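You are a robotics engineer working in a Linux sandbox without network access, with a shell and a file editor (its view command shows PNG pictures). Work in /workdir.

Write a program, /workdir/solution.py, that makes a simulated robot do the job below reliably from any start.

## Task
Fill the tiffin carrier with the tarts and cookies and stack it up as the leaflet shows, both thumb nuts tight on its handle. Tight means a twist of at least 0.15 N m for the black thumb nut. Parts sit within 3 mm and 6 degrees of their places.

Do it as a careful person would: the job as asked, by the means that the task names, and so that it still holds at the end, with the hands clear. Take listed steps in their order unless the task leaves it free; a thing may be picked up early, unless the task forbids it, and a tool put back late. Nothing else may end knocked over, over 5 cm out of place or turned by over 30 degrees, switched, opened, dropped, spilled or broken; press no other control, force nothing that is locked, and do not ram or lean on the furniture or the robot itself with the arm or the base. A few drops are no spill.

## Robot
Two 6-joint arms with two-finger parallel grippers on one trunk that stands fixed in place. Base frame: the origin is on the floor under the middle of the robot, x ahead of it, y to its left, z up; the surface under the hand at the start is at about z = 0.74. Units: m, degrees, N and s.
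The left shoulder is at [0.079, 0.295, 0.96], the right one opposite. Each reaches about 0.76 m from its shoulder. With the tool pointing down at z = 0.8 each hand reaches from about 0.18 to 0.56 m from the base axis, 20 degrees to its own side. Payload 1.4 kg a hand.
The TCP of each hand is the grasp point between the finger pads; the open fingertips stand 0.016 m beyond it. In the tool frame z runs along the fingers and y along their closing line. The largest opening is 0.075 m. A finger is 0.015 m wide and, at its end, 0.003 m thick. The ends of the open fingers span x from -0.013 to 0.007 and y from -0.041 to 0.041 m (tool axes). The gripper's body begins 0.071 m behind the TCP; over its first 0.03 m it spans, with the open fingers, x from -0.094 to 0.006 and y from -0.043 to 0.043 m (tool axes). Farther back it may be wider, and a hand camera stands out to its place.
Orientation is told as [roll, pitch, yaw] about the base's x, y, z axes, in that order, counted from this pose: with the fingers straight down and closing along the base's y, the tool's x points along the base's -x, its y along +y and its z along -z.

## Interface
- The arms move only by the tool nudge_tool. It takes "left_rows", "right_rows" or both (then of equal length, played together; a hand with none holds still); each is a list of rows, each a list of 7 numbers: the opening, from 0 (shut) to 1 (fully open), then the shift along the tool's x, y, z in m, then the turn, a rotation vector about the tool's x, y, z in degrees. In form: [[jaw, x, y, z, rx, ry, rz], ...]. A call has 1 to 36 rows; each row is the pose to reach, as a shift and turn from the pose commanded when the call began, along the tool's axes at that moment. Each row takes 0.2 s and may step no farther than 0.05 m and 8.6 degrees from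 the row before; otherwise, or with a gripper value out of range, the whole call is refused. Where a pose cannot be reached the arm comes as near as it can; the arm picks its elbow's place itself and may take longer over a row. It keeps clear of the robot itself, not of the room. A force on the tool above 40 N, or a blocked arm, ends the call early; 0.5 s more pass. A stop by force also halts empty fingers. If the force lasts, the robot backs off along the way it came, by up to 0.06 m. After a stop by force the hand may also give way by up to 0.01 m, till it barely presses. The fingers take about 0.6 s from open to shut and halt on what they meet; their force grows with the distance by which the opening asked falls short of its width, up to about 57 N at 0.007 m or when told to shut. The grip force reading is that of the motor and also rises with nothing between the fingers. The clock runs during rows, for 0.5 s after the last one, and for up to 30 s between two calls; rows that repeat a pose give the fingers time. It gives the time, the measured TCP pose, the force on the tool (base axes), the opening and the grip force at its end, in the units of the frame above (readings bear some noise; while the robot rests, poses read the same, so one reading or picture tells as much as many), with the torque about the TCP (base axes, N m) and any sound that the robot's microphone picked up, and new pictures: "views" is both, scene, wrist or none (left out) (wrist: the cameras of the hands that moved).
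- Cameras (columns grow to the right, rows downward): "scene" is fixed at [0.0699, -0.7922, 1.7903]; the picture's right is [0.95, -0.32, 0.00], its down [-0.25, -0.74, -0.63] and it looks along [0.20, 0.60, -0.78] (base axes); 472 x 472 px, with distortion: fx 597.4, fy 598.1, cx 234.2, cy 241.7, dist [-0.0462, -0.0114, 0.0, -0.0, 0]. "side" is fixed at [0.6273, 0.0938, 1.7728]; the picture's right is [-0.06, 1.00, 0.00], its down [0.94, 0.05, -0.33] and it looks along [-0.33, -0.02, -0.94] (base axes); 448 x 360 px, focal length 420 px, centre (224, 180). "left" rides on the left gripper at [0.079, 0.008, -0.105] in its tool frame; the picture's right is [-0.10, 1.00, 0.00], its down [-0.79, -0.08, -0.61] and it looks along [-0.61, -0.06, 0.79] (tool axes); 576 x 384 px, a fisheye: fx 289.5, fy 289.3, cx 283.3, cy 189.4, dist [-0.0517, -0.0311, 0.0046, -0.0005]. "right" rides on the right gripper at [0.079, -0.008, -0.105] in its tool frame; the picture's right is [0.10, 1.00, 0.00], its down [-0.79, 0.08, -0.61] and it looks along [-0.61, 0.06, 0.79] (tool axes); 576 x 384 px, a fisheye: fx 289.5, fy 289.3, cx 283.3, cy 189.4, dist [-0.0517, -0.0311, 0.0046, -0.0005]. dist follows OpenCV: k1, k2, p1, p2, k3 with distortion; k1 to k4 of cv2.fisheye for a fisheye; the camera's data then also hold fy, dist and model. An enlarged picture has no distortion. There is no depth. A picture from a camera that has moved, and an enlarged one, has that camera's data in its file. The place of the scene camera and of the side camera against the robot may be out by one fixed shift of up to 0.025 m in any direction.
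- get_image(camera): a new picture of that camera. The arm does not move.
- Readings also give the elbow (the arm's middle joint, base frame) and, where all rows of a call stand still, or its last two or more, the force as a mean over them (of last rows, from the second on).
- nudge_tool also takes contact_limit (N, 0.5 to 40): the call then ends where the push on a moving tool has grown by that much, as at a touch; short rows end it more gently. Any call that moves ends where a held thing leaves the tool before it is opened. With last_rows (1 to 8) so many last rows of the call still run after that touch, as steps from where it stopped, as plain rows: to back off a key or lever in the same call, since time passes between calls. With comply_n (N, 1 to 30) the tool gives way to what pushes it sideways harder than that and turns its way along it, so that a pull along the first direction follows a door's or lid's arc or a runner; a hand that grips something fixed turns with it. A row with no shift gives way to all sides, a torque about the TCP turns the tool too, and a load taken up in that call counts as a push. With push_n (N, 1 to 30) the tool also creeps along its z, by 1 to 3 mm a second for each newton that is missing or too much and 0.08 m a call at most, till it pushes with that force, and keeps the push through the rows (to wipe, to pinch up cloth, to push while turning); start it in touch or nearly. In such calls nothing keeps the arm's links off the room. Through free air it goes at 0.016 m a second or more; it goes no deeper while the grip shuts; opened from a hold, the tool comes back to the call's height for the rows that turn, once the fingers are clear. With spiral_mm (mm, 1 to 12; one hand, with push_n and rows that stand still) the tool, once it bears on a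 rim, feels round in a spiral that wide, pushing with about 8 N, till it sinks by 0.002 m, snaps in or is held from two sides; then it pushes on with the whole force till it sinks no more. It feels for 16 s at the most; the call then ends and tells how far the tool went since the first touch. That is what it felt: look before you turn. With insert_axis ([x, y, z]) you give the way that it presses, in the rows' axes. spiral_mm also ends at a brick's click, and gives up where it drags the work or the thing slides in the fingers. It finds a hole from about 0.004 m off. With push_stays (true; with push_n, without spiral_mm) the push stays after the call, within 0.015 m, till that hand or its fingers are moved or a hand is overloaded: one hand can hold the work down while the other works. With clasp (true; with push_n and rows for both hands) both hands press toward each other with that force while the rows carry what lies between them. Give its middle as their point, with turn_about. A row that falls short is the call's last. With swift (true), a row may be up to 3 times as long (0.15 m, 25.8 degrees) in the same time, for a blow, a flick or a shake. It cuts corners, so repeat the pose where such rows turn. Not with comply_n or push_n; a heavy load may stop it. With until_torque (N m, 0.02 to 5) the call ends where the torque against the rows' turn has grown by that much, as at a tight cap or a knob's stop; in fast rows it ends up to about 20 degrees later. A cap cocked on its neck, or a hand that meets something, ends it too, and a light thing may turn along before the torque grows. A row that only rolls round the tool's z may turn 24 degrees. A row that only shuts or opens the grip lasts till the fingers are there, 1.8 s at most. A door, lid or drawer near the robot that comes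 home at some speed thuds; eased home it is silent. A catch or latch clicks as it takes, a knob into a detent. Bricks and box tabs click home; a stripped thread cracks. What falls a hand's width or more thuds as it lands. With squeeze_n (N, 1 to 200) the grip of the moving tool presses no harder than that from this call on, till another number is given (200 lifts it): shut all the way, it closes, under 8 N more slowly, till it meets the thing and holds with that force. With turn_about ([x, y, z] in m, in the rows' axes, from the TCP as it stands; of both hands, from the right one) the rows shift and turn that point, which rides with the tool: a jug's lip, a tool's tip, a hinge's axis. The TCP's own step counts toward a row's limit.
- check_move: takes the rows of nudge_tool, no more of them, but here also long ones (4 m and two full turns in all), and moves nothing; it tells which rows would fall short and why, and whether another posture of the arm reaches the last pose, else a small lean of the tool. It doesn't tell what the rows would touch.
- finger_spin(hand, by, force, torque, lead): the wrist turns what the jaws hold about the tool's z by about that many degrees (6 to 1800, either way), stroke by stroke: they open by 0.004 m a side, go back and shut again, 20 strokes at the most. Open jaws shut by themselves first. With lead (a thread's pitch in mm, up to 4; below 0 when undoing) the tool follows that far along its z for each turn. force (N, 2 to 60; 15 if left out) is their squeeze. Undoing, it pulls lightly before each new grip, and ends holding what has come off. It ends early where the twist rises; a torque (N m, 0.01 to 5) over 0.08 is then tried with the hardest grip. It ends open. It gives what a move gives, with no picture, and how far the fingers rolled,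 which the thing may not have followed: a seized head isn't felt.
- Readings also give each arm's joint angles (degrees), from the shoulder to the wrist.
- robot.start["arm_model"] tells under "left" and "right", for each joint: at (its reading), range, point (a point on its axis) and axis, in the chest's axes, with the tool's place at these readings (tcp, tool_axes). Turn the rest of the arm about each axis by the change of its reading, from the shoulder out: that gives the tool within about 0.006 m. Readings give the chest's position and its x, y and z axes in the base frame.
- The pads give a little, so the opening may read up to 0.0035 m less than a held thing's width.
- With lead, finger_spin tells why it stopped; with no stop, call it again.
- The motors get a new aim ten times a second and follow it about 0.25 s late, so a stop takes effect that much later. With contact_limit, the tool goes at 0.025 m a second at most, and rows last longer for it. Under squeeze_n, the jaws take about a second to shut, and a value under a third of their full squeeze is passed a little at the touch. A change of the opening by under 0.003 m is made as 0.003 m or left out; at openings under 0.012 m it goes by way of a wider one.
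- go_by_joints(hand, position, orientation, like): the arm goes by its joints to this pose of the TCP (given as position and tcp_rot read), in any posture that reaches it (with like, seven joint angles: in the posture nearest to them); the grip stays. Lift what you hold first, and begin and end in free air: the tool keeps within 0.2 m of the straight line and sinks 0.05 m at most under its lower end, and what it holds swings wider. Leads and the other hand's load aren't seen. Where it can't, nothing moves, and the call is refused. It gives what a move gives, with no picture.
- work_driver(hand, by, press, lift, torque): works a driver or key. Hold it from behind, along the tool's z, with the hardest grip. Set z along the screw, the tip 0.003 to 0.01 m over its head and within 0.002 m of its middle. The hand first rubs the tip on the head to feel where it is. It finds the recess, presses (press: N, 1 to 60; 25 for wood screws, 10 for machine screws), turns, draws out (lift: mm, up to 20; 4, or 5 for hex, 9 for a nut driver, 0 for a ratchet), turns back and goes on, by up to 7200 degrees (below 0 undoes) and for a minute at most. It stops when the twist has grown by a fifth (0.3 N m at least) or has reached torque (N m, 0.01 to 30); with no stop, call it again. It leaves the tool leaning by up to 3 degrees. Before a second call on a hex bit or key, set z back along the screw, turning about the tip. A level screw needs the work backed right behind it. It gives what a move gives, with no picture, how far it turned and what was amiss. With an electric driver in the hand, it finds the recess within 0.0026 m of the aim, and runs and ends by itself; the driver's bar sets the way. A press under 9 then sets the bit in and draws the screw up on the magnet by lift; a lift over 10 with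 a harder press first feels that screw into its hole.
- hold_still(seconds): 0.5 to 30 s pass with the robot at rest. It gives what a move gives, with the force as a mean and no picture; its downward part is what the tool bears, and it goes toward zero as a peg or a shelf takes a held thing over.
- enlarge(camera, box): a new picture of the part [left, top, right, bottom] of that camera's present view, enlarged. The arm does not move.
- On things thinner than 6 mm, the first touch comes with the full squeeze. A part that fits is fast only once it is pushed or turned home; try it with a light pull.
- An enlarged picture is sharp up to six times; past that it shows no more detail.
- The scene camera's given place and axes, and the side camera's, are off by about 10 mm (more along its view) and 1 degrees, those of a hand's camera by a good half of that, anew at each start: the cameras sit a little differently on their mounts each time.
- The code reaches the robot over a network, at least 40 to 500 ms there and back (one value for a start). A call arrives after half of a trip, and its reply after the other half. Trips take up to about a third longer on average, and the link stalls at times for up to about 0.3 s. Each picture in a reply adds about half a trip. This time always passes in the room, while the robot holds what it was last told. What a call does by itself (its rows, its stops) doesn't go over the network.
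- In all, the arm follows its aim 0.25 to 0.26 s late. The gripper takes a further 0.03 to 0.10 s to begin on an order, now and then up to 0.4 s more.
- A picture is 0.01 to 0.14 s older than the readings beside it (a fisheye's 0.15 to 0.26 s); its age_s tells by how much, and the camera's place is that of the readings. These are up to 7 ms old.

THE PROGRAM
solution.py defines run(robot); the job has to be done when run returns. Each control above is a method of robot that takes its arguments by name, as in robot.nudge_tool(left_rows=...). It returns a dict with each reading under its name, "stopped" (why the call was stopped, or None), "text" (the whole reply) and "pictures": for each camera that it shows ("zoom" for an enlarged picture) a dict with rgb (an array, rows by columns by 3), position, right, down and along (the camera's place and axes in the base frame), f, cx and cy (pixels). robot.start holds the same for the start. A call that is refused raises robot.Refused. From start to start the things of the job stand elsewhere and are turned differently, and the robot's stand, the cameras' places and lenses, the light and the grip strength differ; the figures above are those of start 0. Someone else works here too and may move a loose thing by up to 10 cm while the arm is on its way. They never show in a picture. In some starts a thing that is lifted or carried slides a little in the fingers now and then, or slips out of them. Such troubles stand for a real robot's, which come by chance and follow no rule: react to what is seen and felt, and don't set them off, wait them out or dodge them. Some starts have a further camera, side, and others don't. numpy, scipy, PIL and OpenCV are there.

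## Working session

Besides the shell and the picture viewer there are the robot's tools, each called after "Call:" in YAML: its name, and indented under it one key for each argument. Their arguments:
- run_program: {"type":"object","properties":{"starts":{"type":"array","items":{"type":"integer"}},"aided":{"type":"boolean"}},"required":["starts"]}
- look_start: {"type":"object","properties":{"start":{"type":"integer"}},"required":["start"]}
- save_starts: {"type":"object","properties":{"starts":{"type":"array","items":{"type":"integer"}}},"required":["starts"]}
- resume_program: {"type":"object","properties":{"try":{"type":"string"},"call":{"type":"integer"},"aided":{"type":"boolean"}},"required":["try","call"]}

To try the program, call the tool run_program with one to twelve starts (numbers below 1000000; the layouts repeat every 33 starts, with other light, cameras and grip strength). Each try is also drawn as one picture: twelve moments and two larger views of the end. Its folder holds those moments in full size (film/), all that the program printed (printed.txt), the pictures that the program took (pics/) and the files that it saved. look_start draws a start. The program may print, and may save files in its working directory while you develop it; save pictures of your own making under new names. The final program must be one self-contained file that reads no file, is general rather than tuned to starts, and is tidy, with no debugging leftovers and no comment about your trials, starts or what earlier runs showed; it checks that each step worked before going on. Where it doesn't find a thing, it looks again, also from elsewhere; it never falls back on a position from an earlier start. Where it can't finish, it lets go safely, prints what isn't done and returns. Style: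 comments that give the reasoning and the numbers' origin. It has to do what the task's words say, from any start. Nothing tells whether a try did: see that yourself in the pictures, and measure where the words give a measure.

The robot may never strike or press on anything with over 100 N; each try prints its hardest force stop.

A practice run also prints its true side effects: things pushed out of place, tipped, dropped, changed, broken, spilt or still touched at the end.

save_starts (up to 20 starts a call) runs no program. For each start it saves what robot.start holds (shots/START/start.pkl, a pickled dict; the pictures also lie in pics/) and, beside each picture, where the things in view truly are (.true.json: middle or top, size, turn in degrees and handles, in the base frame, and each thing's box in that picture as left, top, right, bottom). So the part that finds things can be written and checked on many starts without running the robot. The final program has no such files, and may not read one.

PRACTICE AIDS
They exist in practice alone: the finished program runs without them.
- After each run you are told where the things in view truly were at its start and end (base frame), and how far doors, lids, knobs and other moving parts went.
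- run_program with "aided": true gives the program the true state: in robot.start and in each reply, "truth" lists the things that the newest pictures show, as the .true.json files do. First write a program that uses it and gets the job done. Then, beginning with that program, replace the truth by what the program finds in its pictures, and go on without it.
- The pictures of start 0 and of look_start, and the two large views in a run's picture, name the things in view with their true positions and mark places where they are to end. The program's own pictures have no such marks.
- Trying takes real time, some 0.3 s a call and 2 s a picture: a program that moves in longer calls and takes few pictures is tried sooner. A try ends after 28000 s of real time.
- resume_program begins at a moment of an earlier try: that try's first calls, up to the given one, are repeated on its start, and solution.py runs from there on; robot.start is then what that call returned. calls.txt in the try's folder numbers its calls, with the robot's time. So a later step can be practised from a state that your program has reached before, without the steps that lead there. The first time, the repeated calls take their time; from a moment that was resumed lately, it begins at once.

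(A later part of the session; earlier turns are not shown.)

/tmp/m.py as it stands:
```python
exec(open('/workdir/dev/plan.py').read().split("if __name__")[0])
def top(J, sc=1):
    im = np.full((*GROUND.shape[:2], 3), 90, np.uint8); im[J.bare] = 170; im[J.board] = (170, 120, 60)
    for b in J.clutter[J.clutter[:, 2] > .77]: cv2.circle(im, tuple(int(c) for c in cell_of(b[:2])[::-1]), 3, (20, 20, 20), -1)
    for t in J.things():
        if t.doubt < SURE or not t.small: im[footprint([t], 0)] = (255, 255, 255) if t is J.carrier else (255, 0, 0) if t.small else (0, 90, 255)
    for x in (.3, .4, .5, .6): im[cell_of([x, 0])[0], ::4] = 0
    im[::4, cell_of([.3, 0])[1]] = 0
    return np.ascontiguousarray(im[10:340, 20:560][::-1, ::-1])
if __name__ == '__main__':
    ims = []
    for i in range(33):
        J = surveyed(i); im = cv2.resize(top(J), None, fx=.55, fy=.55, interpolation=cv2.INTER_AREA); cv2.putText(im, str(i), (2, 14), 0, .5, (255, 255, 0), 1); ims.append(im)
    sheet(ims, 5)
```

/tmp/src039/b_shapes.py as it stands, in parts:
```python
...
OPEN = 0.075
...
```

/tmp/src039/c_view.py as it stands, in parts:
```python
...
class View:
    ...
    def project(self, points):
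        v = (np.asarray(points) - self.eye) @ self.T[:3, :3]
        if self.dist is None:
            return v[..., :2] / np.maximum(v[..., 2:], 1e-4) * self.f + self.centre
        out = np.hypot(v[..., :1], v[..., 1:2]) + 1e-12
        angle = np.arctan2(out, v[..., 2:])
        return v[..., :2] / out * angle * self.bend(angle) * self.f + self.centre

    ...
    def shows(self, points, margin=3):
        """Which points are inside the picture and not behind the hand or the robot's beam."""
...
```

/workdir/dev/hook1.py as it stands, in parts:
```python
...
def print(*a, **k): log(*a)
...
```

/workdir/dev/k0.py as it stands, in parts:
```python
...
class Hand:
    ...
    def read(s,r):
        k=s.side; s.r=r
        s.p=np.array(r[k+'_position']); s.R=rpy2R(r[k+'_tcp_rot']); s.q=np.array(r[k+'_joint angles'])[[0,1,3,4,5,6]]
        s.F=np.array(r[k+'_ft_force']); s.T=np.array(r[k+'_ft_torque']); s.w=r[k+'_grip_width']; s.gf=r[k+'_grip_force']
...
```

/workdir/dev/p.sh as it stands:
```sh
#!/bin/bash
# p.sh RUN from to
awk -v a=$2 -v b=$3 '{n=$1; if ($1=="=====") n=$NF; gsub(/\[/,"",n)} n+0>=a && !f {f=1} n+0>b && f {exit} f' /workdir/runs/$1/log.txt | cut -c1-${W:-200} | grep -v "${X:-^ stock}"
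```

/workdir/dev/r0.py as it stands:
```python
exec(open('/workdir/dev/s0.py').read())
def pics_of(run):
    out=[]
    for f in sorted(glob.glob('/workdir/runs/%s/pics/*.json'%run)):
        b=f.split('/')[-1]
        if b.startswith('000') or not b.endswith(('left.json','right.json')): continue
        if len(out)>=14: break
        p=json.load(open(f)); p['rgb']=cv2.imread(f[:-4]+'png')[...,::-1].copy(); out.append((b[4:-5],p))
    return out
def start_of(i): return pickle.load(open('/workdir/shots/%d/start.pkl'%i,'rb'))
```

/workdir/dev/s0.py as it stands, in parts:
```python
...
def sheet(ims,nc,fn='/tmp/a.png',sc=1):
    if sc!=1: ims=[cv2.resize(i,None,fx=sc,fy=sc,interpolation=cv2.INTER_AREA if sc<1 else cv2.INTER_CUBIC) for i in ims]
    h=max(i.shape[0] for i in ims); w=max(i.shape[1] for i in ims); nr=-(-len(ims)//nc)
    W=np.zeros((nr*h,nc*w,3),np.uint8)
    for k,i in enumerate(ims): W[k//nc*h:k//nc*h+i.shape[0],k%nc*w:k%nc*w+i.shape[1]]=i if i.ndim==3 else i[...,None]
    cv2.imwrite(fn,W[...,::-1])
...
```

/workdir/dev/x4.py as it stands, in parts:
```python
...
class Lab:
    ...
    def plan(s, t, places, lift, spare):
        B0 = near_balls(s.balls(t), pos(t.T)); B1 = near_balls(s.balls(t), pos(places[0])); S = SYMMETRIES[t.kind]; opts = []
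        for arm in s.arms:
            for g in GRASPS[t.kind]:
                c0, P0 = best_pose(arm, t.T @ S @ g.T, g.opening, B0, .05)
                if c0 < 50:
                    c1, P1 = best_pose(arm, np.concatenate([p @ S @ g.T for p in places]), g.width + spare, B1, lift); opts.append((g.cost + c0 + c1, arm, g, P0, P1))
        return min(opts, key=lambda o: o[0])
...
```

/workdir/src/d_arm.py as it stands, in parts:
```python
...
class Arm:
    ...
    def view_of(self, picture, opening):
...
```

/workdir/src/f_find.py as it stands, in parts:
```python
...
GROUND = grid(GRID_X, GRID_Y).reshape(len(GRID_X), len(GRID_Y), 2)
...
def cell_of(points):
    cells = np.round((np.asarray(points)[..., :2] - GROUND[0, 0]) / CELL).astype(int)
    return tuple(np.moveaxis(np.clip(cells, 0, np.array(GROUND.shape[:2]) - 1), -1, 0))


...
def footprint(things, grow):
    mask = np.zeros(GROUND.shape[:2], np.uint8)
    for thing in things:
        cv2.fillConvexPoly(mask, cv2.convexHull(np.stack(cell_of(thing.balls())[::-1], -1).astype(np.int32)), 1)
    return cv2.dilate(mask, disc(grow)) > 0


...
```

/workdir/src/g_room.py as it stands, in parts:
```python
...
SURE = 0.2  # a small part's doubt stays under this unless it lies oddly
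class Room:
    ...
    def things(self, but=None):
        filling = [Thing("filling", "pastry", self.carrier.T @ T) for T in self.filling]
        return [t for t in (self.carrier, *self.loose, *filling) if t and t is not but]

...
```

View /tmp/a.png

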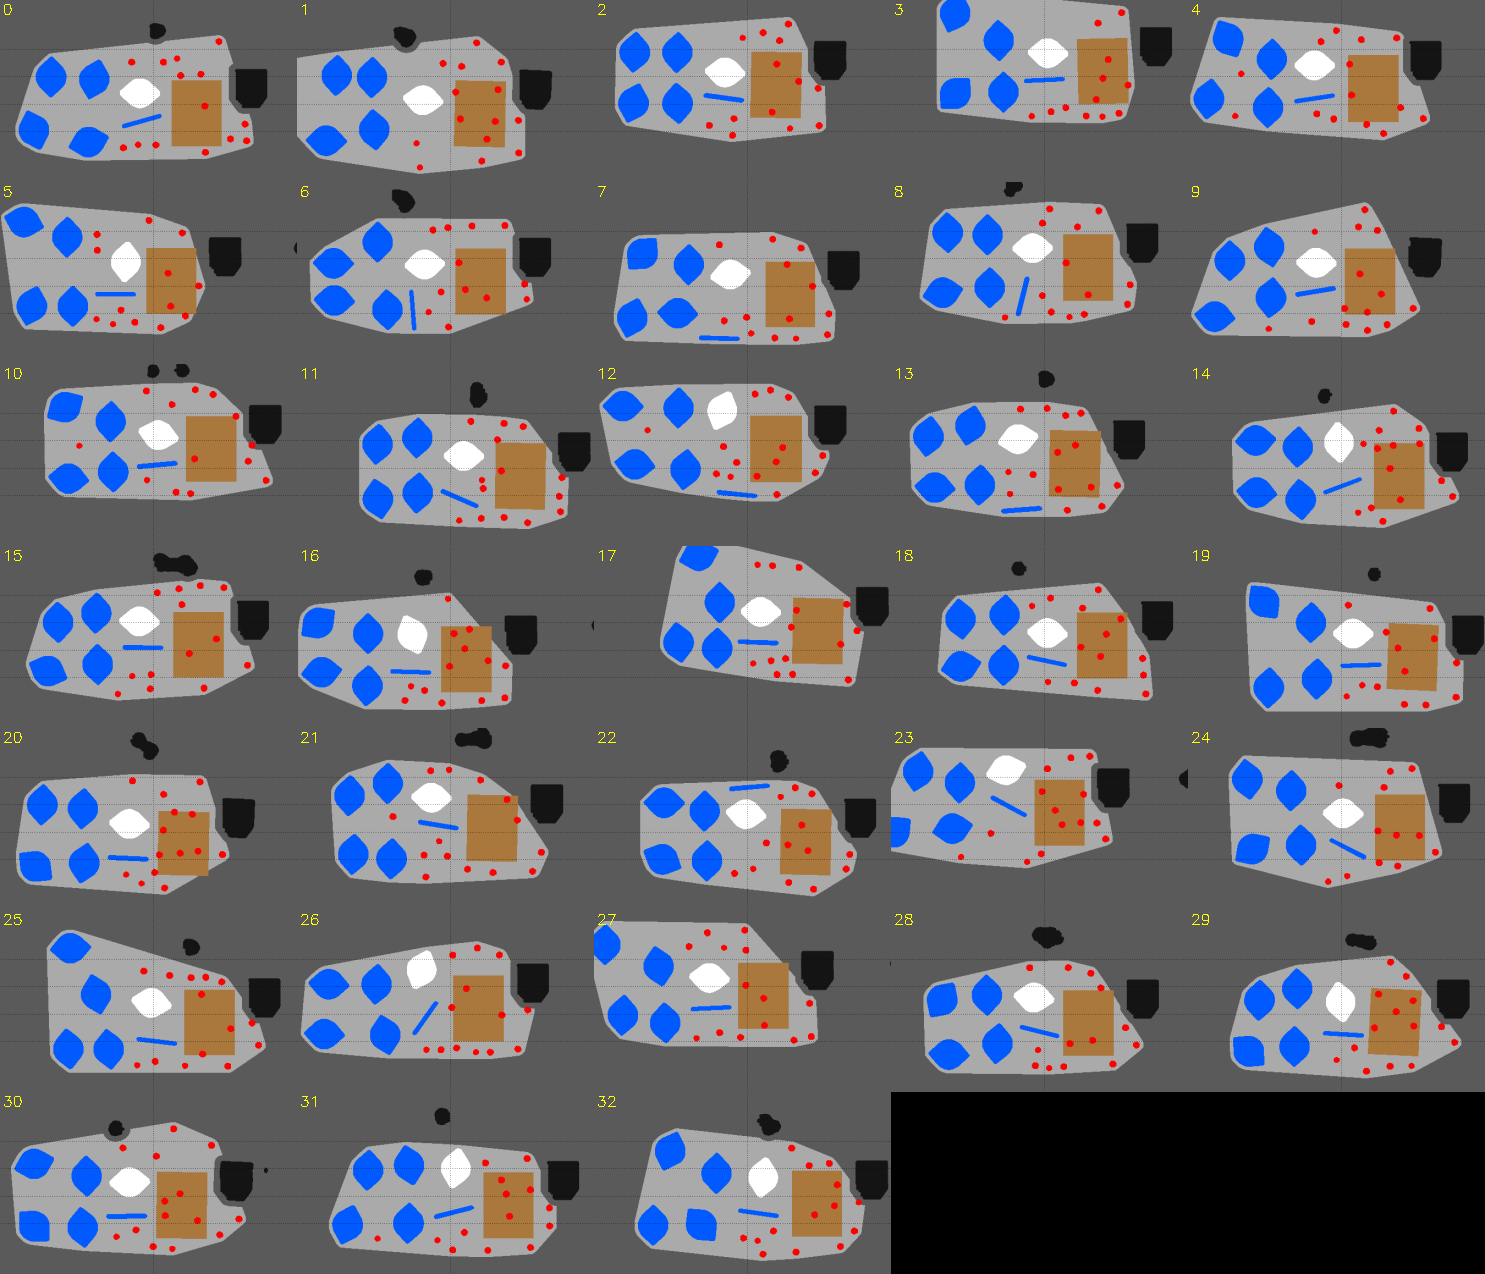

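```bash
cd /workdir && ls runs/043_start98/ck_* | tail -8 | tr '\n' ' '; X="vs truth" dev/p.sh 043_start98 1333 1352; grep -A1 "^133[4-9] \|^134[0-7] " runs/043_start98/calls.log | cut -c1-130; cat > /tmp/m2.py <<'EOF'
exec(open('/tmp/m.py').read().split("if __name__")[0])
J = ck('043_start98', 1333); c = J.clutter[J.clutter[:, 2] > .8]; c = c[c[:,1] < -.3]; print(c.min(0), c.max(0))
ims = [cv2.resize(top(J), None, fx=1, fy=1)[..., :]] + [cv2.imread('/workdir/runs/043_start98/o_%04d.jpg' % n)[..., ::-1] for n in (1337,)]
import os
ims += [cv2.imread(sorted(glob.glob('/workdir/runs/043_start98/pics/*_right.png'))[k])[..., ::-1] for k in (1, 6)]
sheet(ims, 2)
EOF
OMP_NUM_THREADS=1 python /tmp/m2.py
```

```text
runs/043_start98/ck_1186.pkl runs/043_start98/ck_1213.pkl runs/043_start98/ck_1221.pkl runs/043_start98/ck_1257.pkl runs/043_start98/ck_1303.pkl runs/043_start98/ck_1333.pkl runs/043_start98/ck_1376.pkl runs/043_start98/ck_1552.pkl    1333 fit base 0.66 d 0.9 -1.4 -0.6 0.1 0.1 -0.2
   1333 fit nut 0.79 d -0.0 -0.3 -1.7 0.0 0.0 -0.0
      nut right 116.29 carrier 437.5 -39.7 743.5 0.1 -0.1 90.0 TRUE base [0.435, -0.04] -89.0 offs 0.7 2.5 0.3 1.7 1.1 0.7 0.3 1.1 1.3 1.7 1.3 1.3
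===== start_nut [] 1333
 1333 pick nut at 374.0 -406.0 740.0 lean 0 right cost 3.4 yaw -135 tilt -20 -> 437.8 26.2 855.5 lean 0 yaw 150 tilt -20
   1337 examine nut doubt 0.01 -> nut lean 4 score 0.81 lead 0.32 d -3.2 -1.9 -1.8 (0.5s)
 1337 pick nut at 370.1 -408.5 738.2 lean 4 right cost 2.9 yaw -135 tilt -16 -> 437.8 26.2 855.5 lean 0 yaw 150 tilt -20
   1341 fit nut 0.76 d 1.3 1.0 0.6 -0.2 0.1 -0.0
   1345 fit nut 0.76 d -4.1 4.2 1.9 -0.3 0.2 0.0
   1347 fit nut 0.76 d 0.1 0.7 0.3 -0.3 0.1 -0.0
   1348 grip 0.0 -> 22.4 F 28.2
   1350 fit nut 0.80 d -1.1 2.4 -0.1 -0.0 0.1 0.0
      in hand 1.2 -1.9 -0.3 0.2 -0.0 -0.1
1334 right rows 4 pos [0.4219, -0.1111, 0.9578] rot [1.0, -1.0, 0.1] F [4.0, 1.4, 1.4] w 30.9 gf 0.0 
      follow  off -0.8 0.7 -0.3 -0.0 -0.1 0.0
1335 right rows 22 pos [0.3724, -0.4116, 0.9577] rot [0.5, 20.7, -134.7] F [2.4, -1.3, 0.7] w 38.0 gf 0.0 
      follow  off -1.5 -0.6 1.0 0.1 0.2 0.0
1336 right rows 17 pos [0.376, -0.4101, 0.8309] rot [1.1, 24.0, -134.6] F [-7.7, -0.7, 15.0] w 37.4 gf 0.1 
      follow shake off 3.1 1.2 24.0 2.1 -2.5 -0.2
1338 right rows 4 pos [0.3745, -0.4083, 0.8369] rot [0.5, 21.5, -134.7] F [-0.4, 0.1, -1.4] w 38.0 gf 0.0 
      follow  off -2.2 1.4 -24.1 -1.4 2.2 0.2
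1339 right rows 5 pos [0.3728, -0.4126, 0.865] rot [0.7, 15.2, -134.8] F [-0.6, -0.4, -1.6] w 38.0 gf 0.0 
      follow  off 1.4 -0.8 -0.3 -0.9 0.8 -0.2
1340 right rows 14 pos [0.371, -0.4122, 0.8291] rot [0.6, 18.6, -135.0] F [-9.3, -1.9, 16.7] w 37.4 gf 0.0 
      follow shake off 0.4 0.3 23.8 1.6 -1.6 -0.4
1342 right rows 17 pos [0.3708, -0.4158, 0.7585] rot [1.0, 18.6, -134.5] F [-2.3, -0.4, 5.5] w 37.8 gf 0.1 
      follow shake off -0.8 -4.0 -16.9 -1.5 1.3 -0.0
1343 right rows 11 pos [0.3698, -0.4097, 0.7678] rot [0.6, 19.9, -134.1] F [-0.2, 1.2, -0.8] w 38.0 gf 0.0 
      follow shake off -1.6 2.5 -7.5 -0.4 0.6 0.5
1344 right rows 10 pos [0.3718, -0.4135, 0.7761] rot [0.8, 20.7, -134.5] F [-0.7, 1.0, 1.2] w 38.0 gf 0.1 
      follow shake off 0.6 -1.2 0.9 0.1 -0.1 0.0
1346 right rows 13 pos [0.3665, -0.4071, 0.7627] rot [1.0, 20.5, -134.8] F [0.0, -0.9, 0.0] w 38.0 gf 0.1 
      follow shake off -0.5 0.8 -0.5 -0.0 -0.1 -0.4Traceback (most recent call last):
  File "/tmp/m2.py", line 1, in <module>
    exec(open('/tmp/m.py').read().split("if __name__")[0])
    ~~~~^^^^^^^^^^^^^^^^^^^^^^^^^^^^^^^^^^^^^^^^^^^^^^^^^^
  File "<string>", line 1
    exec(open('/workdir/dev/plan.py').read().split("
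                                                   ^
SyntaxError: unterminated string literal (detected at line 1)
```

View /tmp/a.png

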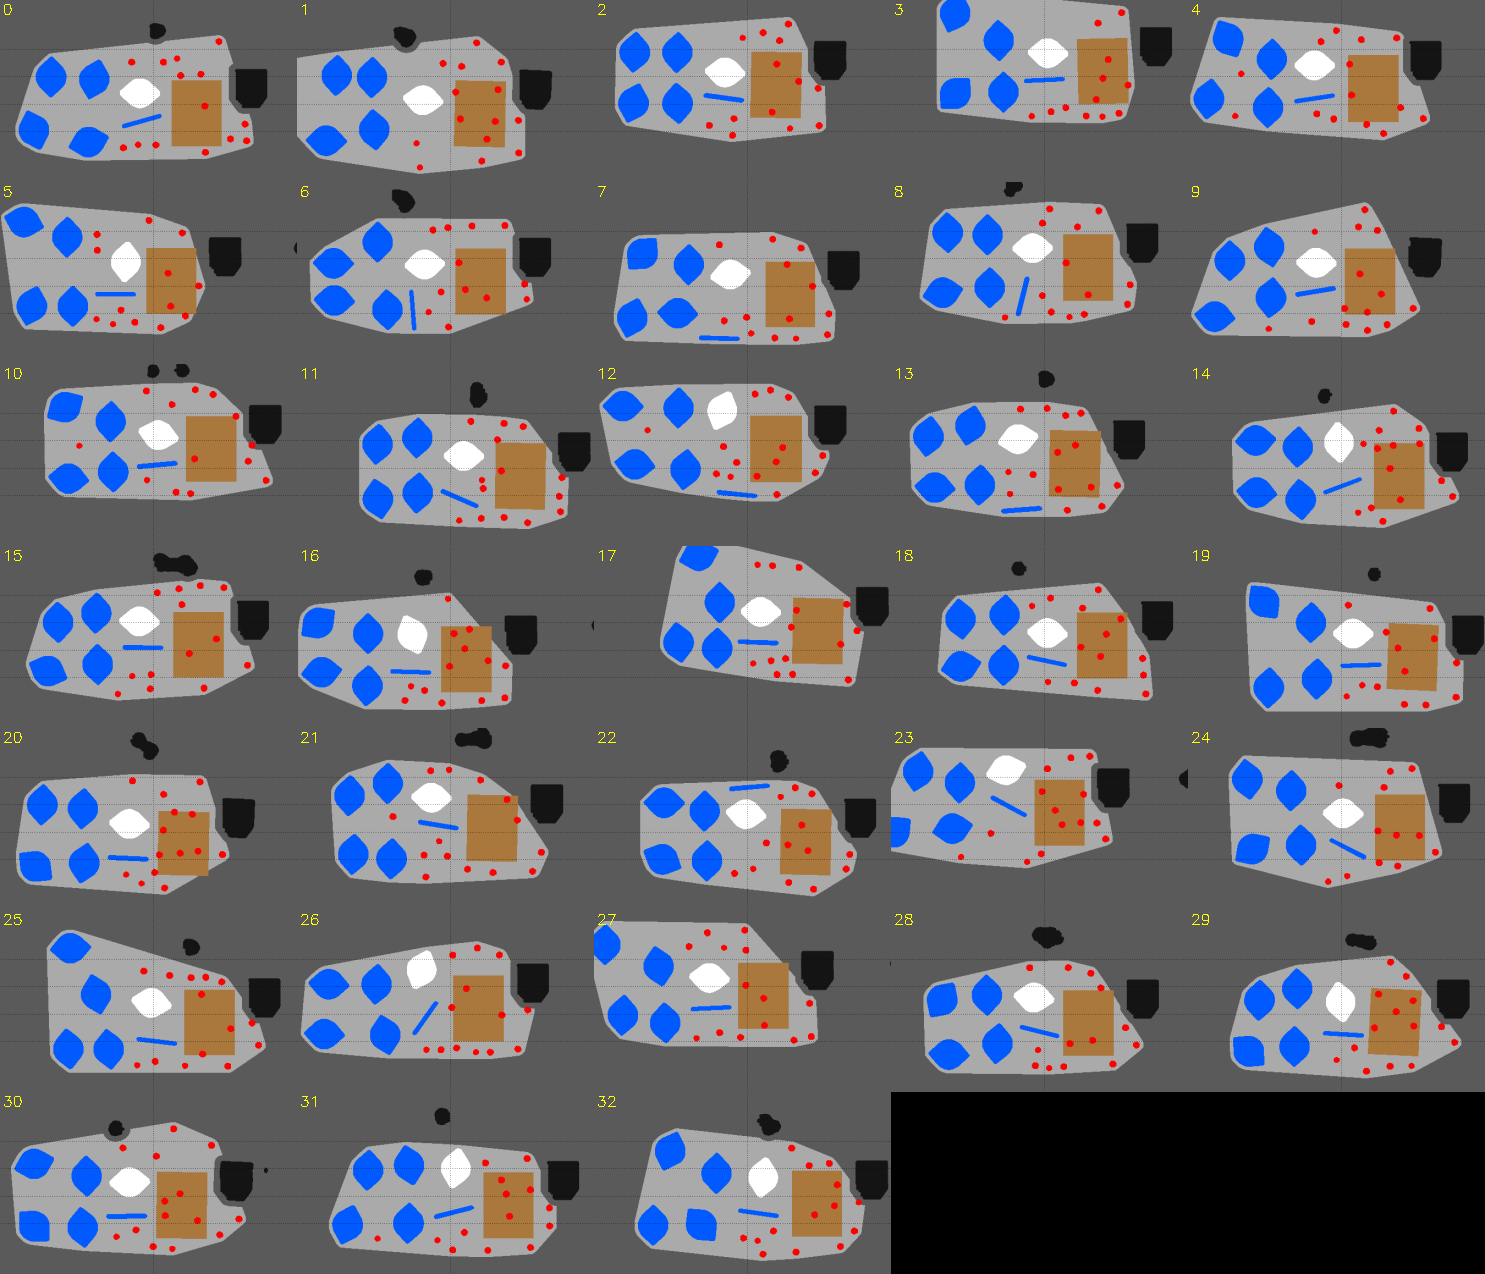

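```bash
cd /workdir && cat > dev/top.py <<'EOF'
exec(open('/workdir/dev/plan.py').read().split("if __name__")[0])
def top(J):
    im = np.full((*GROUND.shape[:2], 3), 90, np.uint8); im[J.bare] = 170; im[J.board] = (170, 120, 60)
    for b in J.clutter[J.clutter[:, 2] > .77]: cv2.circle(im, tuple(int(c) for c in cell_of(b[:2])[::-1]), 3, (20, 20, 20), -1)
    for t in J.things():
        if t.doubt < SURE or not t.small: im[footprint([t], 0)] = (255, 255, 255) if t is J.carrier else (255, 0, 0) if t.small else (0, 90, 255)
    for x in (.3, .4, .5, .6): im[cell_of([x, 0])[0], ::4] = 0
    im[::4, cell_of([.3, 0])[1]] = 0
    return np.ascontiguousarray(im[10:340, 20:560][::-1, ::-1])
EOF
cat > /tmp/m2.py <<'EOF'
exec(open('/workdir/dev/top.py').read())
J = ck('043_start98', 1333); c = J.clutter[J.clutter[:, 2] > .8]; c = c[c[:,1] < -.3]; print(c.min(0), c.max(0))
ims = [cv2.imread('/workdir/runs/043_start98/o_%04d.jpg' % n)[..., ::-1] for n in (1337,)]
P = pics_of('043_start98'); 
for s, p in pics_of('043_start98')[8:14]:
    v = J.arms[s == 'right'].view_of(p, OPEN); im = v.rgb.copy()
    for u in v.project(c[:, :3] + [0, 0, .006]): cv2.circle(im, tuple(u.astype(int)), 1, (255, 0, 0), -1)
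    if v.shows(c[:, :3]).mean() > .5: ims.append(im)
sheet(ims[:4], 2)
EOF
OMP_NUM_THREADS=1 python /tmp/m2.py
```

```text
[ 0.42 -0.56  0.81  0.01] [ 0.55 -0.38  0.81  0.01]
```

View /tmp/a.png

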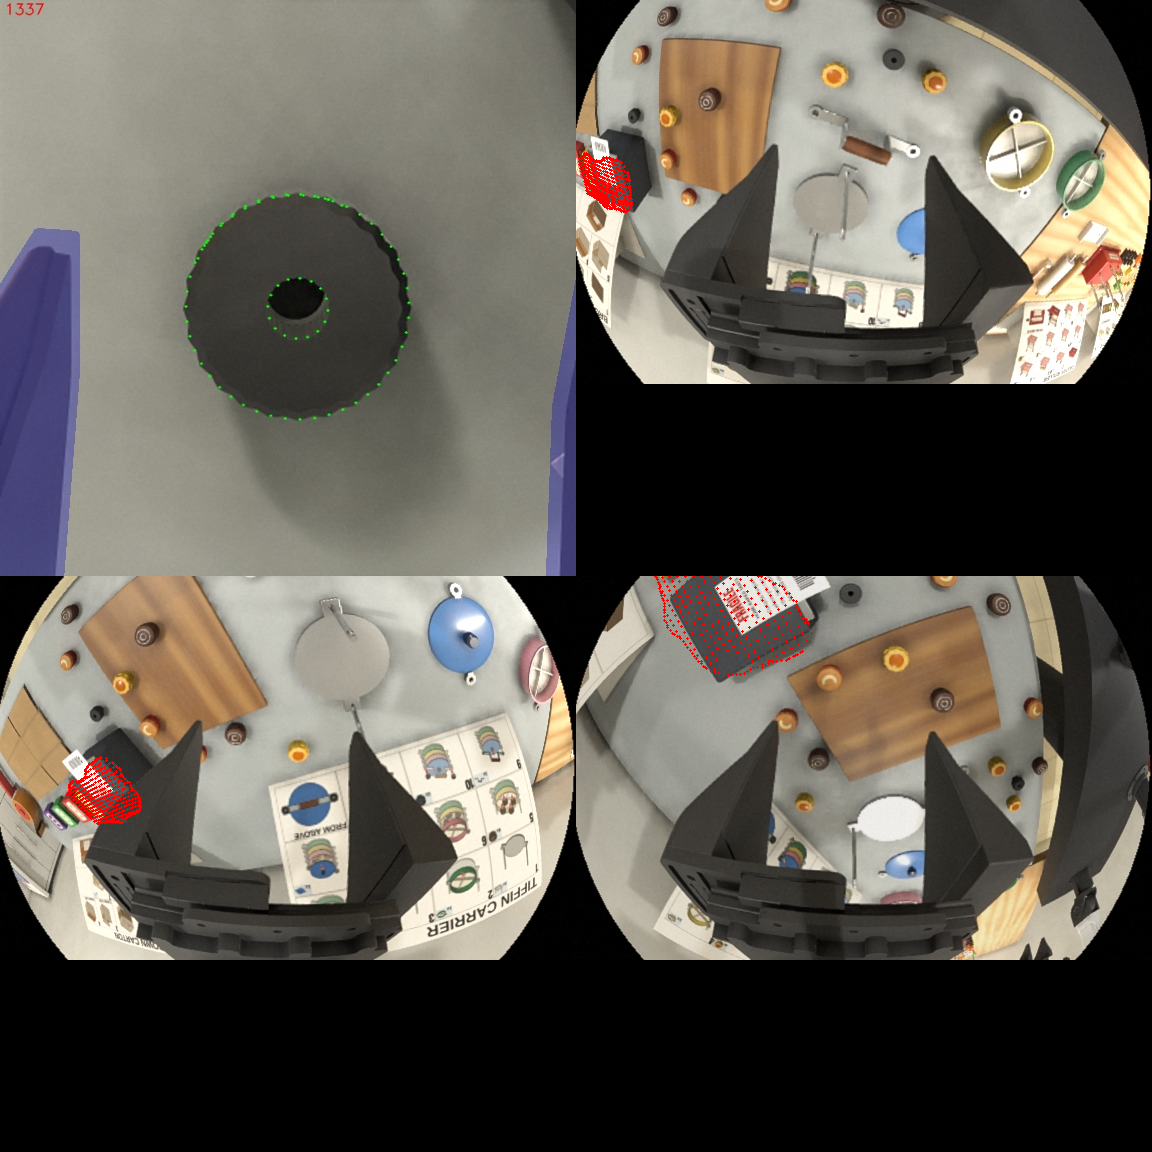

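```bash
cd /workdir; cat build.sh; wc -l src/*; cat src/d_arm.py src/e_grasp.py
```

```text
#!/bin/bash
# build.sh [dev files...]: solution.py = src/*.py + the given development files
cd /workdir; cat src/*.py "$@" > solution.py; python -c "import ast;ast.parse(open('/workdir/solution.py').read())"
   124 src/a_geom.py
   215 src/b_shapes.py
   245 src/c_view.py
   208 src/d_arm.py
   100 src/e_grasp.py
   447 src/f_find.py
   159 src/g_room.py
    98 src/h_plan.py
   192 src/i_hand.py
   166 src/j_job.py
   192 src/k_nuts.py
    88 src/l_run.py
  2234 total
# ---------------------------------------------------------------------------------------------
# The arms.
# ---------------------------------------------------------------------------------------------
JOINTS = [0, 1, 3, 4, 5, 6]  # the third of the seven readings is no joint on this arm
BENT_ELBOW = 20.0  # the elbow reads 14 degrees when straight; near that it is slow to answer
FRICTION = np.array([0.2, 0.3, 0.22, 0.22, 0.22, 0.22])  # degrees that each joint trails its aim by, as read
# A sway of the aims that dies away leaves each joint in the middle of that band; with these signs the
# joints' sways mostly cancel at the fingers.
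SHAKE = np.outer([0.5, -0.5, 0.4, -0.35, 0.3, -0.25, 0.2, -0.1, 0], [1, 1, -1, 1, 1, 1])


class Kinematics:
    """A waist, three parallel pitch joints, a wrist swing and a roll; the last two axes meet."""

    def __init__(self, model, chest):
        self.at = np.array(model["at"], float)[JOINTS]
        self.limits = np.array(model["range"], float)[JOINTS]
        self.limits[2, 0] = BENT_ELBOW
        self.points = points = np.array(model["point"], float)[JOINTS] + chest
        self.axes = unit(np.array(model["axis"], float)[JOINTS])
        self.home = shift(*(np.array(model["tcp"]) + chest))
        self.home[:3, :3] = Rotation.from_matrix(np.array(model["tool_axes"]).T).as_matrix()
        self.waist = points[0]
        wrist = points[5] + self.axes[5] * ((points[4] - points[5]) @ self.axes[5])
        self.wrist = apply(inv(self.home), wrist)
        out = np.cross(self.axes[1], UP)
        shoulder, elbow, bend, end = (complex((p - self.waist) @ out, p[2]) for p in (*points[1:4], wrist))
        self.shoulder, self.links = shoulder, (abs(elbow - shoulder), abs(bend - elbow), abs(end - bend))
        self.signs = np.sign([self.axes[0, 2], -1, 1, 1, self.axes[4] @ out, -self.axes[5, 2]])
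        self.zero = np.zeros(6)
        self.zero = self.solve(self.home) - self.at

    def forward(self, angles):
        T = np.eye(4)
        for point, axis, angle in zip(self.points, self.axes, angles - self.at):
            joint = turn(*axis * angle)
            joint[:3, 3] = point - joint[:3, :3] @ point
            T = T @ joint
        return T @ self.home

    def solve(self, T):
        """The joint angles, elbow up, for one tool pose or many; out of reach the arm is straight."""
        x, y, fingers = T[..., :3, 0], T[..., :3, 1], T[..., :3, 2]
        wrist = T[..., :3, :3] @ self.wrist + T[..., :3, 3]
        level = (wrist - self.waist) * [1, 1, 0]
        out = unit(level)
        left = np.cross(UP, out)
        swing_axis = unit(np.cross(fingers, left))
        pitch = np.arctan2(fingers[..., 2], dot(fingers, out))  # the last link points the way the fingers do
        upper, fore, last = self.links
        reach = norm(level) + 1j * wrist[..., 2] - last * np.exp(1j * pitch) - self.shoulder
        elbow = np.arccos(np.clip((abs(reach) ** 2 - upper ** 2 - fore ** 2) / (2 * upper * fore), -1, 1))
        rise = np.angle(reach) + np.arctan2(fore * np.sin(elbow), upper + fore * np.cos(elbow))
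        angles = [np.arctan2(out[..., 1], out[..., 0]), rise, elbow, rise - elbow - pitch,
                  np.arcsin(dot(fingers, left)), np.arctan2(dot(y, swing_axis), -dot(x, swing_axis))]
        return np.degrees(np.stack(angles, -1)) * self.signs - self.zero


class Arm:
    """One arm with its gripper and its camera. Its poses are true ones, as far as it is calibrated."""

    def __init__(self, robot, side):
        self.robot, self.side = robot, side
        self.kin = Kinematics(robot.start["arm_model"][side], np.array(robot.start["chest position"]))
        self.load = self.held = None  # the part in the hand, and its pose in the tool frame
        self.grasp = self.origin = None  # how it was taken, and from where
        self.take(robot.start)
        self.opening = OPEN
        self.lead = np.zeros(6)  # how far each joint's aim is ahead of the joint
        self.lens = View(robot.start["pictures"][side], np.eye(4))
        self.mount = self.told_mount = inv(self.read) @ reported_camera(robot.start["pictures"][side])
        self.set_errors(np.zeros(9))

    def set_errors(self, errors):
        """Six errors of the joints' readings, and the error of the tool's place in the start posture."""
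        self.errors = errors
        self.offset = shift(*(errors[6:] + pos(self.kin.home) - pos(self.kin.forward(self.kin.at + errors[:6]))))

    def find_mount(self, pictures):
        """The camera sits up to a centimetre off its told place; the fingers' outline in its pictures tells how."""
        sides = [FINGER_CORNERS * [1, s, 1] + [0, s * self.width / 2, 0] for s in SIDES]
        lines = [line(corners[a], corners[b]) for corners in sides for a, b in FINGER_EDGES]
        outline = tuple(np.concatenate(part) for part in zip(*lines))
        seen = [(View(picture, self.told_mount), outline) for picture in pictures]
        eye, still = pos(self.told_mount), np.eye(4)
        steps = steps_around(seen[0][0], TIP, 15 * MM, 15 * MM, MM)
        spread = np.array([5 * MM] * 3 + [0.35] * 3)
        tries = [refine(shift(*d[:3]), seen, still, spread, eye, (2, 2, 1.4, 1, 1, 0.7, 0.7))
                 for d, _ in search(still, seen, eye, steps, 0.7 * MM)]
        self.mount = inv(max(tries, key=lambda t: t[1])[0]) @ self.told_mount

    def take(self, reply):
        self.read = shift(*reply[self.side + "_position"]) @ TOOL_DOWN
        self.read[:3, :3] = Rotation.from_euler("xyz", reply[self.side + "_tcp_rot"], degrees=True).as_matrix() @ self.read[:3, :3]
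        self.angles = self.kin.solve(self.read)
        self.width = reply[self.side + "_grip_width"]
        self.reply = reply
        if self.load:
            self.load.T = self.T @ self.held

    def pose_at(self, angles):
        return self.offset @ self.kin.forward(angles + self.errors[:6])

    def angles_for(self, T):
        return self.kin.solve(inv(self.offset) @ T) - self.errors[:6]

    @property
    def T(self):
        return self.pose_at(self.angles)

    def margin(self, T):
        """Degrees that the joints have to spare at T (one pose or many); those of a nearly straight elbow count for less."""
        angles = self.angles_for(T)
        return np.minimum((angles - self.kin.limits[:, 0]) * [1, 1, 0.6, 1, 1, 1], self.kin.limits[:, 1] - angles).min(-1)

    def within_reach(self, T):
        """T, moved toward or away from the waist just as far as the arm needs."""
        out = unit((pos(T) - self.kin.waist) * [1, 1, 0])
        poses = np.array([shift(*out * d) @ T for d in sorted(span(0.15, 0.005), key=abs)])
        return poses[np.minimum(self.margin(poses), 3).argmax()]

    def call(self, name, **arguments):
        reply = getattr(self.robot, name)(**arguments)
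        self.take(reply)
        return reply

    def play(self, steps, **options):
        """Play rows, given as poses relative to the tool; tells whether they ran to their end."""
        rows = [[self.opening / OPEN, *pos(S), *Rotation.from_matrix(S[:3, :3]).as_rotvec(degrees=True)] for S in steps]
        reply = self.call("nudge_tool", **{self.side + "_rows": np.round(rows, 6).tolist()}, **options)
        if self.load and "left the tool" in (reply["stopped"] or ""):
            raise Lost("the %s slipped in the fingers" % self.load.name)
        return not reply["stopped"]

    def follow(self, path, pace=0.03, rest=1, shake=False, **options):
        """Go through the poses at up to pace (m) a row, setting out and arriving gently.

        Rows are reckoned from the measured pose, so whatever the soft joints fell short by is made up.
        """
        path = [self.T, *path]
        gaps = [gap(a, b) for a, b in zip(path, path[1:])]
        rows = np.cumsum([0] + [max(norm(d[:3]) / pace, norm(d[3:]) / 7, 1e-6) for d in gaps])
        count = math.ceil(rows[-1] + min(2.4, 2 * rows[-1]))
        strides = [min(1, 0.3 * (k + 1), 0.3 * (count - k)) for k in range(count)]
        angles = self.angles
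        push = np.clip(abs(self.angles_for(path[-1]) - angles) / FRICTION - 1, 0, 1)  # small moves would overshoot
        aims = [self.kin.forward(angles + self.lead)]
        for at in np.cumsum(strides) / sum(strides) * rows[-1]:
            i = min(np.searchsorted(rows, at) - 1, len(gaps) - 1)
            before, angles = angles, self.angles_for(nudged(path[i], gaps[i] * (at - rows[i]) / (rows[i + 1] - rows[i])))
            # A joint that turns back stays put until its aim has crossed the band of its friction.
            self.lead = np.clip(self.lead + push * (angles - before), -FRICTION, FRICTION)
            aims.append(self.kin.forward(angles + self.lead))
        if shake:
            aims += [self.kin.forward(angles + sway) for sway in SHAKE]
        aims += aims[-1:] * rest
        done = all(self.play([inv(aims[i]) @ T for T in aims[i + 1:i + 37]], **options) for i in range(0, len(aims) - 1, 36))
        self.lead = np.zeros(6) if shake else np.clip(self.lead + angles - self.angles, -FRICTION, FRICTION)
        return done

    def settle(self, T, within=0.5 * MM, tries=4):
        """Close the last millimetres to T, which friction and sag leave."""
        for _ in range(tries):
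            d = gap(self.T @ shift(*TIP), T @ shift(*TIP))
            if norm(d[:3]) < within and norm(d[3:]) < 0.5:
                break
            self.follow([T], rest=0, shake=True)

    def play_poses(self, start, poses, **options):
        """Move the aim as from start through the poses; unlike follow, this keeps up any push that is on."""
        aims = [self.kin.forward(angles) for angles in self.angles_for(np.array([start, *poses]))]
        return self.play([inv(aims[0]) @ T for T in aims[1:]], **options)

    def press(self, depth):
        """Lower the aim by depth, so that the hand bears on what it meets; a depth below 0 takes that back."""
        self.play_poses(self.T, [raised(self.T, -depth * k / 4) for k in range(1, 5)])

    def grip(self, opening, **options):
        self.opening = opening
        self.play([np.eye(4)] * 3, **options)

    def holds(self):
        """Whether the part keeps the shut fingers apart; they give, and so does a pastry."""
        return 0.4 * self.grasp.width < self.width < self.grasp.width + 3 * MM

    def picture(self):
        return self.robot.get_image(camera=self.side)["pictures"][self.side]

    def look(self, around=None):
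        """A view from this hand's camera; enlarged to the points around, if given."""
        if around is None:
            return self.view_of(self.picture(), self.width)
        self.lens.T = self.T @ self.mount
        u = np.clip(self.lens.project(around), 0, self.lens.size - 1)
        middle, half = (u.min(0) + u.max(0)) / 2, max(np.ptp(u, axis=0).max() / 2, 40)
        box = np.r_[np.maximum(middle - half, 0), np.minimum(middle + half, self.lens.size)]
        return self.view_of(self.robot.enlarge(camera=self.side, box=box.astype(int).tolist())["pictures"]["zoom"], self.width)

    def view_of(self, picture, opening):
        angles = self.kin.solve(reported_camera(picture) @ inv(self.told_mount))
        T = self.pose_at(angles)
        view = View(picture, T @ self.mount)
        view.arm, view.angles = self, angles
        for piece in Gripper.at(opening).seen:
            view.block(apply(T, piece))
        return view


# ---------------------------------------------------------------------------------------------
# Grasps, and how well an arm can make them.
# ---------------------------------------------------------------------------------------------
class Grasp:
    """The tool's pose in a part's frame, with the pads' point depth (mm) behind the tips at point (mm)."""

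    def __init__(self, point, yaw, tilt, depth, width, spare, roll=0.0, cost=0.0):
        self.T = tool(np.array(point) * MM, yaw, tilt, roll) @ shift(z=depth * MM - TIP[2])
        self.width, self.opening = width * MM, min(OPEN, (width + spare) * MM)
        self.parting = (width + spare / 2) * MM  # enough to let go
        self.cost = cost


def righting(z, width):
    """Grasps from every side, for a small part that lies on its side or on its head."""
    return [Grasp((0, 0, z), 0, tilt, depth, width, 12, cost=cost)
            for tilt in range(-180, 180, 5) if abs(tilt - 15) > 35 for depth, cost in ((5.5, 1), (3.5, 2.5))]


def stretching(z, width):
    """Shallow grasps with the flattest hand whose camera stays off the table, for a small part at the end of the reach."""
    return [Grasp(turn(z=yaw)[:3, :3] @ [-short, 0, z + higher], yaw, tilt, depth, width, 12, cost=cost) for yaw in (-5, 0, 5)
            for tilt, depth, higher, short, cost in ((50, 4, 0, 0, 6), (53, 3, 1, 0, 12), (55, 2, 3, 0, 18), (55, 1, 3, 2.5, 26))]


TILTS = (0, 10, 20, 30, 40, 47)  # at 55 degrees the camera is down on the table
BACK_TILTS = (-30, -20, -10)  # the other way, the fingers' roots are down on it at 37
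GRASPS = {
    # The bare base is light enough to be carried by the top of a rod.
    "base": [Grasp((ROD_X / MM, 0, 105), yaw, tilt, 5, 6, 22, cost=abs(abs(yaw) - 90) / 45)
             for yaw in (-135, -110, -90, -70, 70, 90, 110, 135, 180) for tilt in TILTS],
    # A tier is pinched by a divider, clear of the crossing one, with the tips' lower corner 1 mm over the floor.
    "tier": [Grasp(turn(z=yaw)[:3, :3] @ [along, 0, 5 + 5.5 * math.sin(math.radians(tilt))], yaw, tilt, 0, 3, 16)
             for yaw in (0, 90) for tilt in TILTS for along in (-15, 19) if along < 0 or tilt >= 20]
            # Its wall gives a worse hold, but one that can be had farther off.
            + [Grasp(turn(z=yaw)[:3, :3] @ [0, 54.5 * side, 24], yaw, tilt, 4, 3, 16, cost=tilt / 6)
               for yaw in range(-60, 61, 15) for side in SIDES for tilt in (40, 47, 52, 57)],
    "lid": [Grasp((0, 0, 19.5), yaw, tilt, 7, 19.6, 16) for yaw in range(0, 180, 15) for tilt in TILTS],
    "handle": [Grasp((0, 0, 47), 90, tilt, 10, 57.6, 16) for tilt in TILTS]
              + [Grasp((0, 0, 49.5), 0, tilt, 8, 18, 16, cost=0.5) for tilt in TILTS],
    "nut": [Grasp((0, 0, 12), 0, tilt, 6, 23.7, 14) for tilt in BACK_TILTS + TILTS] + stretching(12.5, 23.7) + righting(11.5, 23.7),
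    # A pastry is held by the rim of its cup. The cup's wall leans by 8 degrees, so the hand may, too.
    "pastry": [Grasp((0, 0, 13.4), 0, tilt, 5.5, 29.4, 12, roll, cost=abs(roll) / 20 + 2 * (tilt < -20))
               for tilt in BACK_TILTS + TILTS for roll in (-8, 0, 8)] + stretching(13.4, 29.4) + righting(12, 29.4),
}
# A pastry keeps a dent from about 7 N on. A set squeeze is passed at the touch; measured, that is least near 1.8 N.
SQUEEZE = {"nut": 30, "pastry": 1.8}  # any other part gets 200 N, which lifts the limit
ROUND = np.array([turn(z=yaw) for yaw in range(0, 360, 15)])
SYMMETRIES = {kind: ROUND if kind in ("nut", "pastry") else ROUND[::12] for kind in SHAPES}
SLIMMEST = tool([0, 0, 0], 0, 20)[2, :3]  # the tool's direction along which the fingers taper evenly


def near_balls(balls, point, reach=0.27):
    return balls[(norm(balls[:, :3] - point) < reach) & (balls[:, 2] + balls[:, 3] > point[2] - 0.03)]


def in_sight(eye, point, balls):
    """Whether nothing but a tier's wall or a low neighbour stands between the eye and a point."""
    balls = balls[(balls[:, 2] > point[2] + 0.025) | (norm(balls[:, :3] - point) > 0.08)]
    way = point - eye
    along = np.clip((balls[:, :3] - eye) @ way / (way @ way), 0, 1)
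    return (norm(balls[:, :3] - eye - along[:, None] * way) > balls[:, 3] + along * 0.012).all()


def slant_cost(poses):
    """On the carrier a small part is steered by a look down on it, which fails as the camera's line of sight flattens."""
    return (np.maximum(np.degrees(np.arccos(poses[:, 2, :3] @ unit(CAMERA))) - 50, 0) / 7) ** 2


def best_pose(arm, poses, opening, balls, lift, extra=0.0, watched=None, most=np.inf):
    """The cost and the index of the cheapest of these tool poses; the cost grows as room, reach and sight run out.

    The hand comes down from lift above, and has to see the point watched, or else what lies between its fingers.
    Poses that cost more than most are passed over.
    """
    hand = Gripper.at(opening)
    above = hand.lowest(poses) > TABLE
    if not above.any():
        return np.inf, None
    angles, margin = arm.angles_for(poses), np.minimum(arm.margin(poses), arm.margin(lifted(poses, lift)))
    costs = extra + (np.maximum(16 - margin, 0) / 12) ** 2 + ((angles[:, 4] - 90) / 45) ** 2 + (angles[:, 5] / 130) ** 2
    costs += 2 * (1 - poses[:, 2, :3] @ SLIMMEST) + 0.4 * np.minimum(abs(angles - arm.angles).max(1) / 40, 1)
    costs[(margin < 0) | ~above] = np.inf
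    best = np.inf, None
    for i in np.argsort(costs):
        if costs[i] >= most:
            break
        T, room = poses[i], hand.clearance(poses[i], balls)
        cost = costs[i] + (max(7 * MM - room, 0) / (2.5 * MM)) ** 2
        if room > -MM and cost < most:
            # Only the fingertips are steered by eye, so what stands farther from them gets twice the berth.
            beyond = balls[(norm(balls[:, :3] - pos(T)) > 0.05) & (balls[:, 0] > BEAM_FACE)]
            cost += (max(14 * MM - hand.clearance(T, beyond), 0) / (5 * MM)) ** 2
            point = pos(T) if watched is None else watched
            cost += 6 * sum(not in_sight(pos(lifted(T, h) @ arm.mount), point, balls) for h in (min(lift, 0.045), 0.0))
            if cost < most:
                best, most = (cost, i), cost
    return best
```

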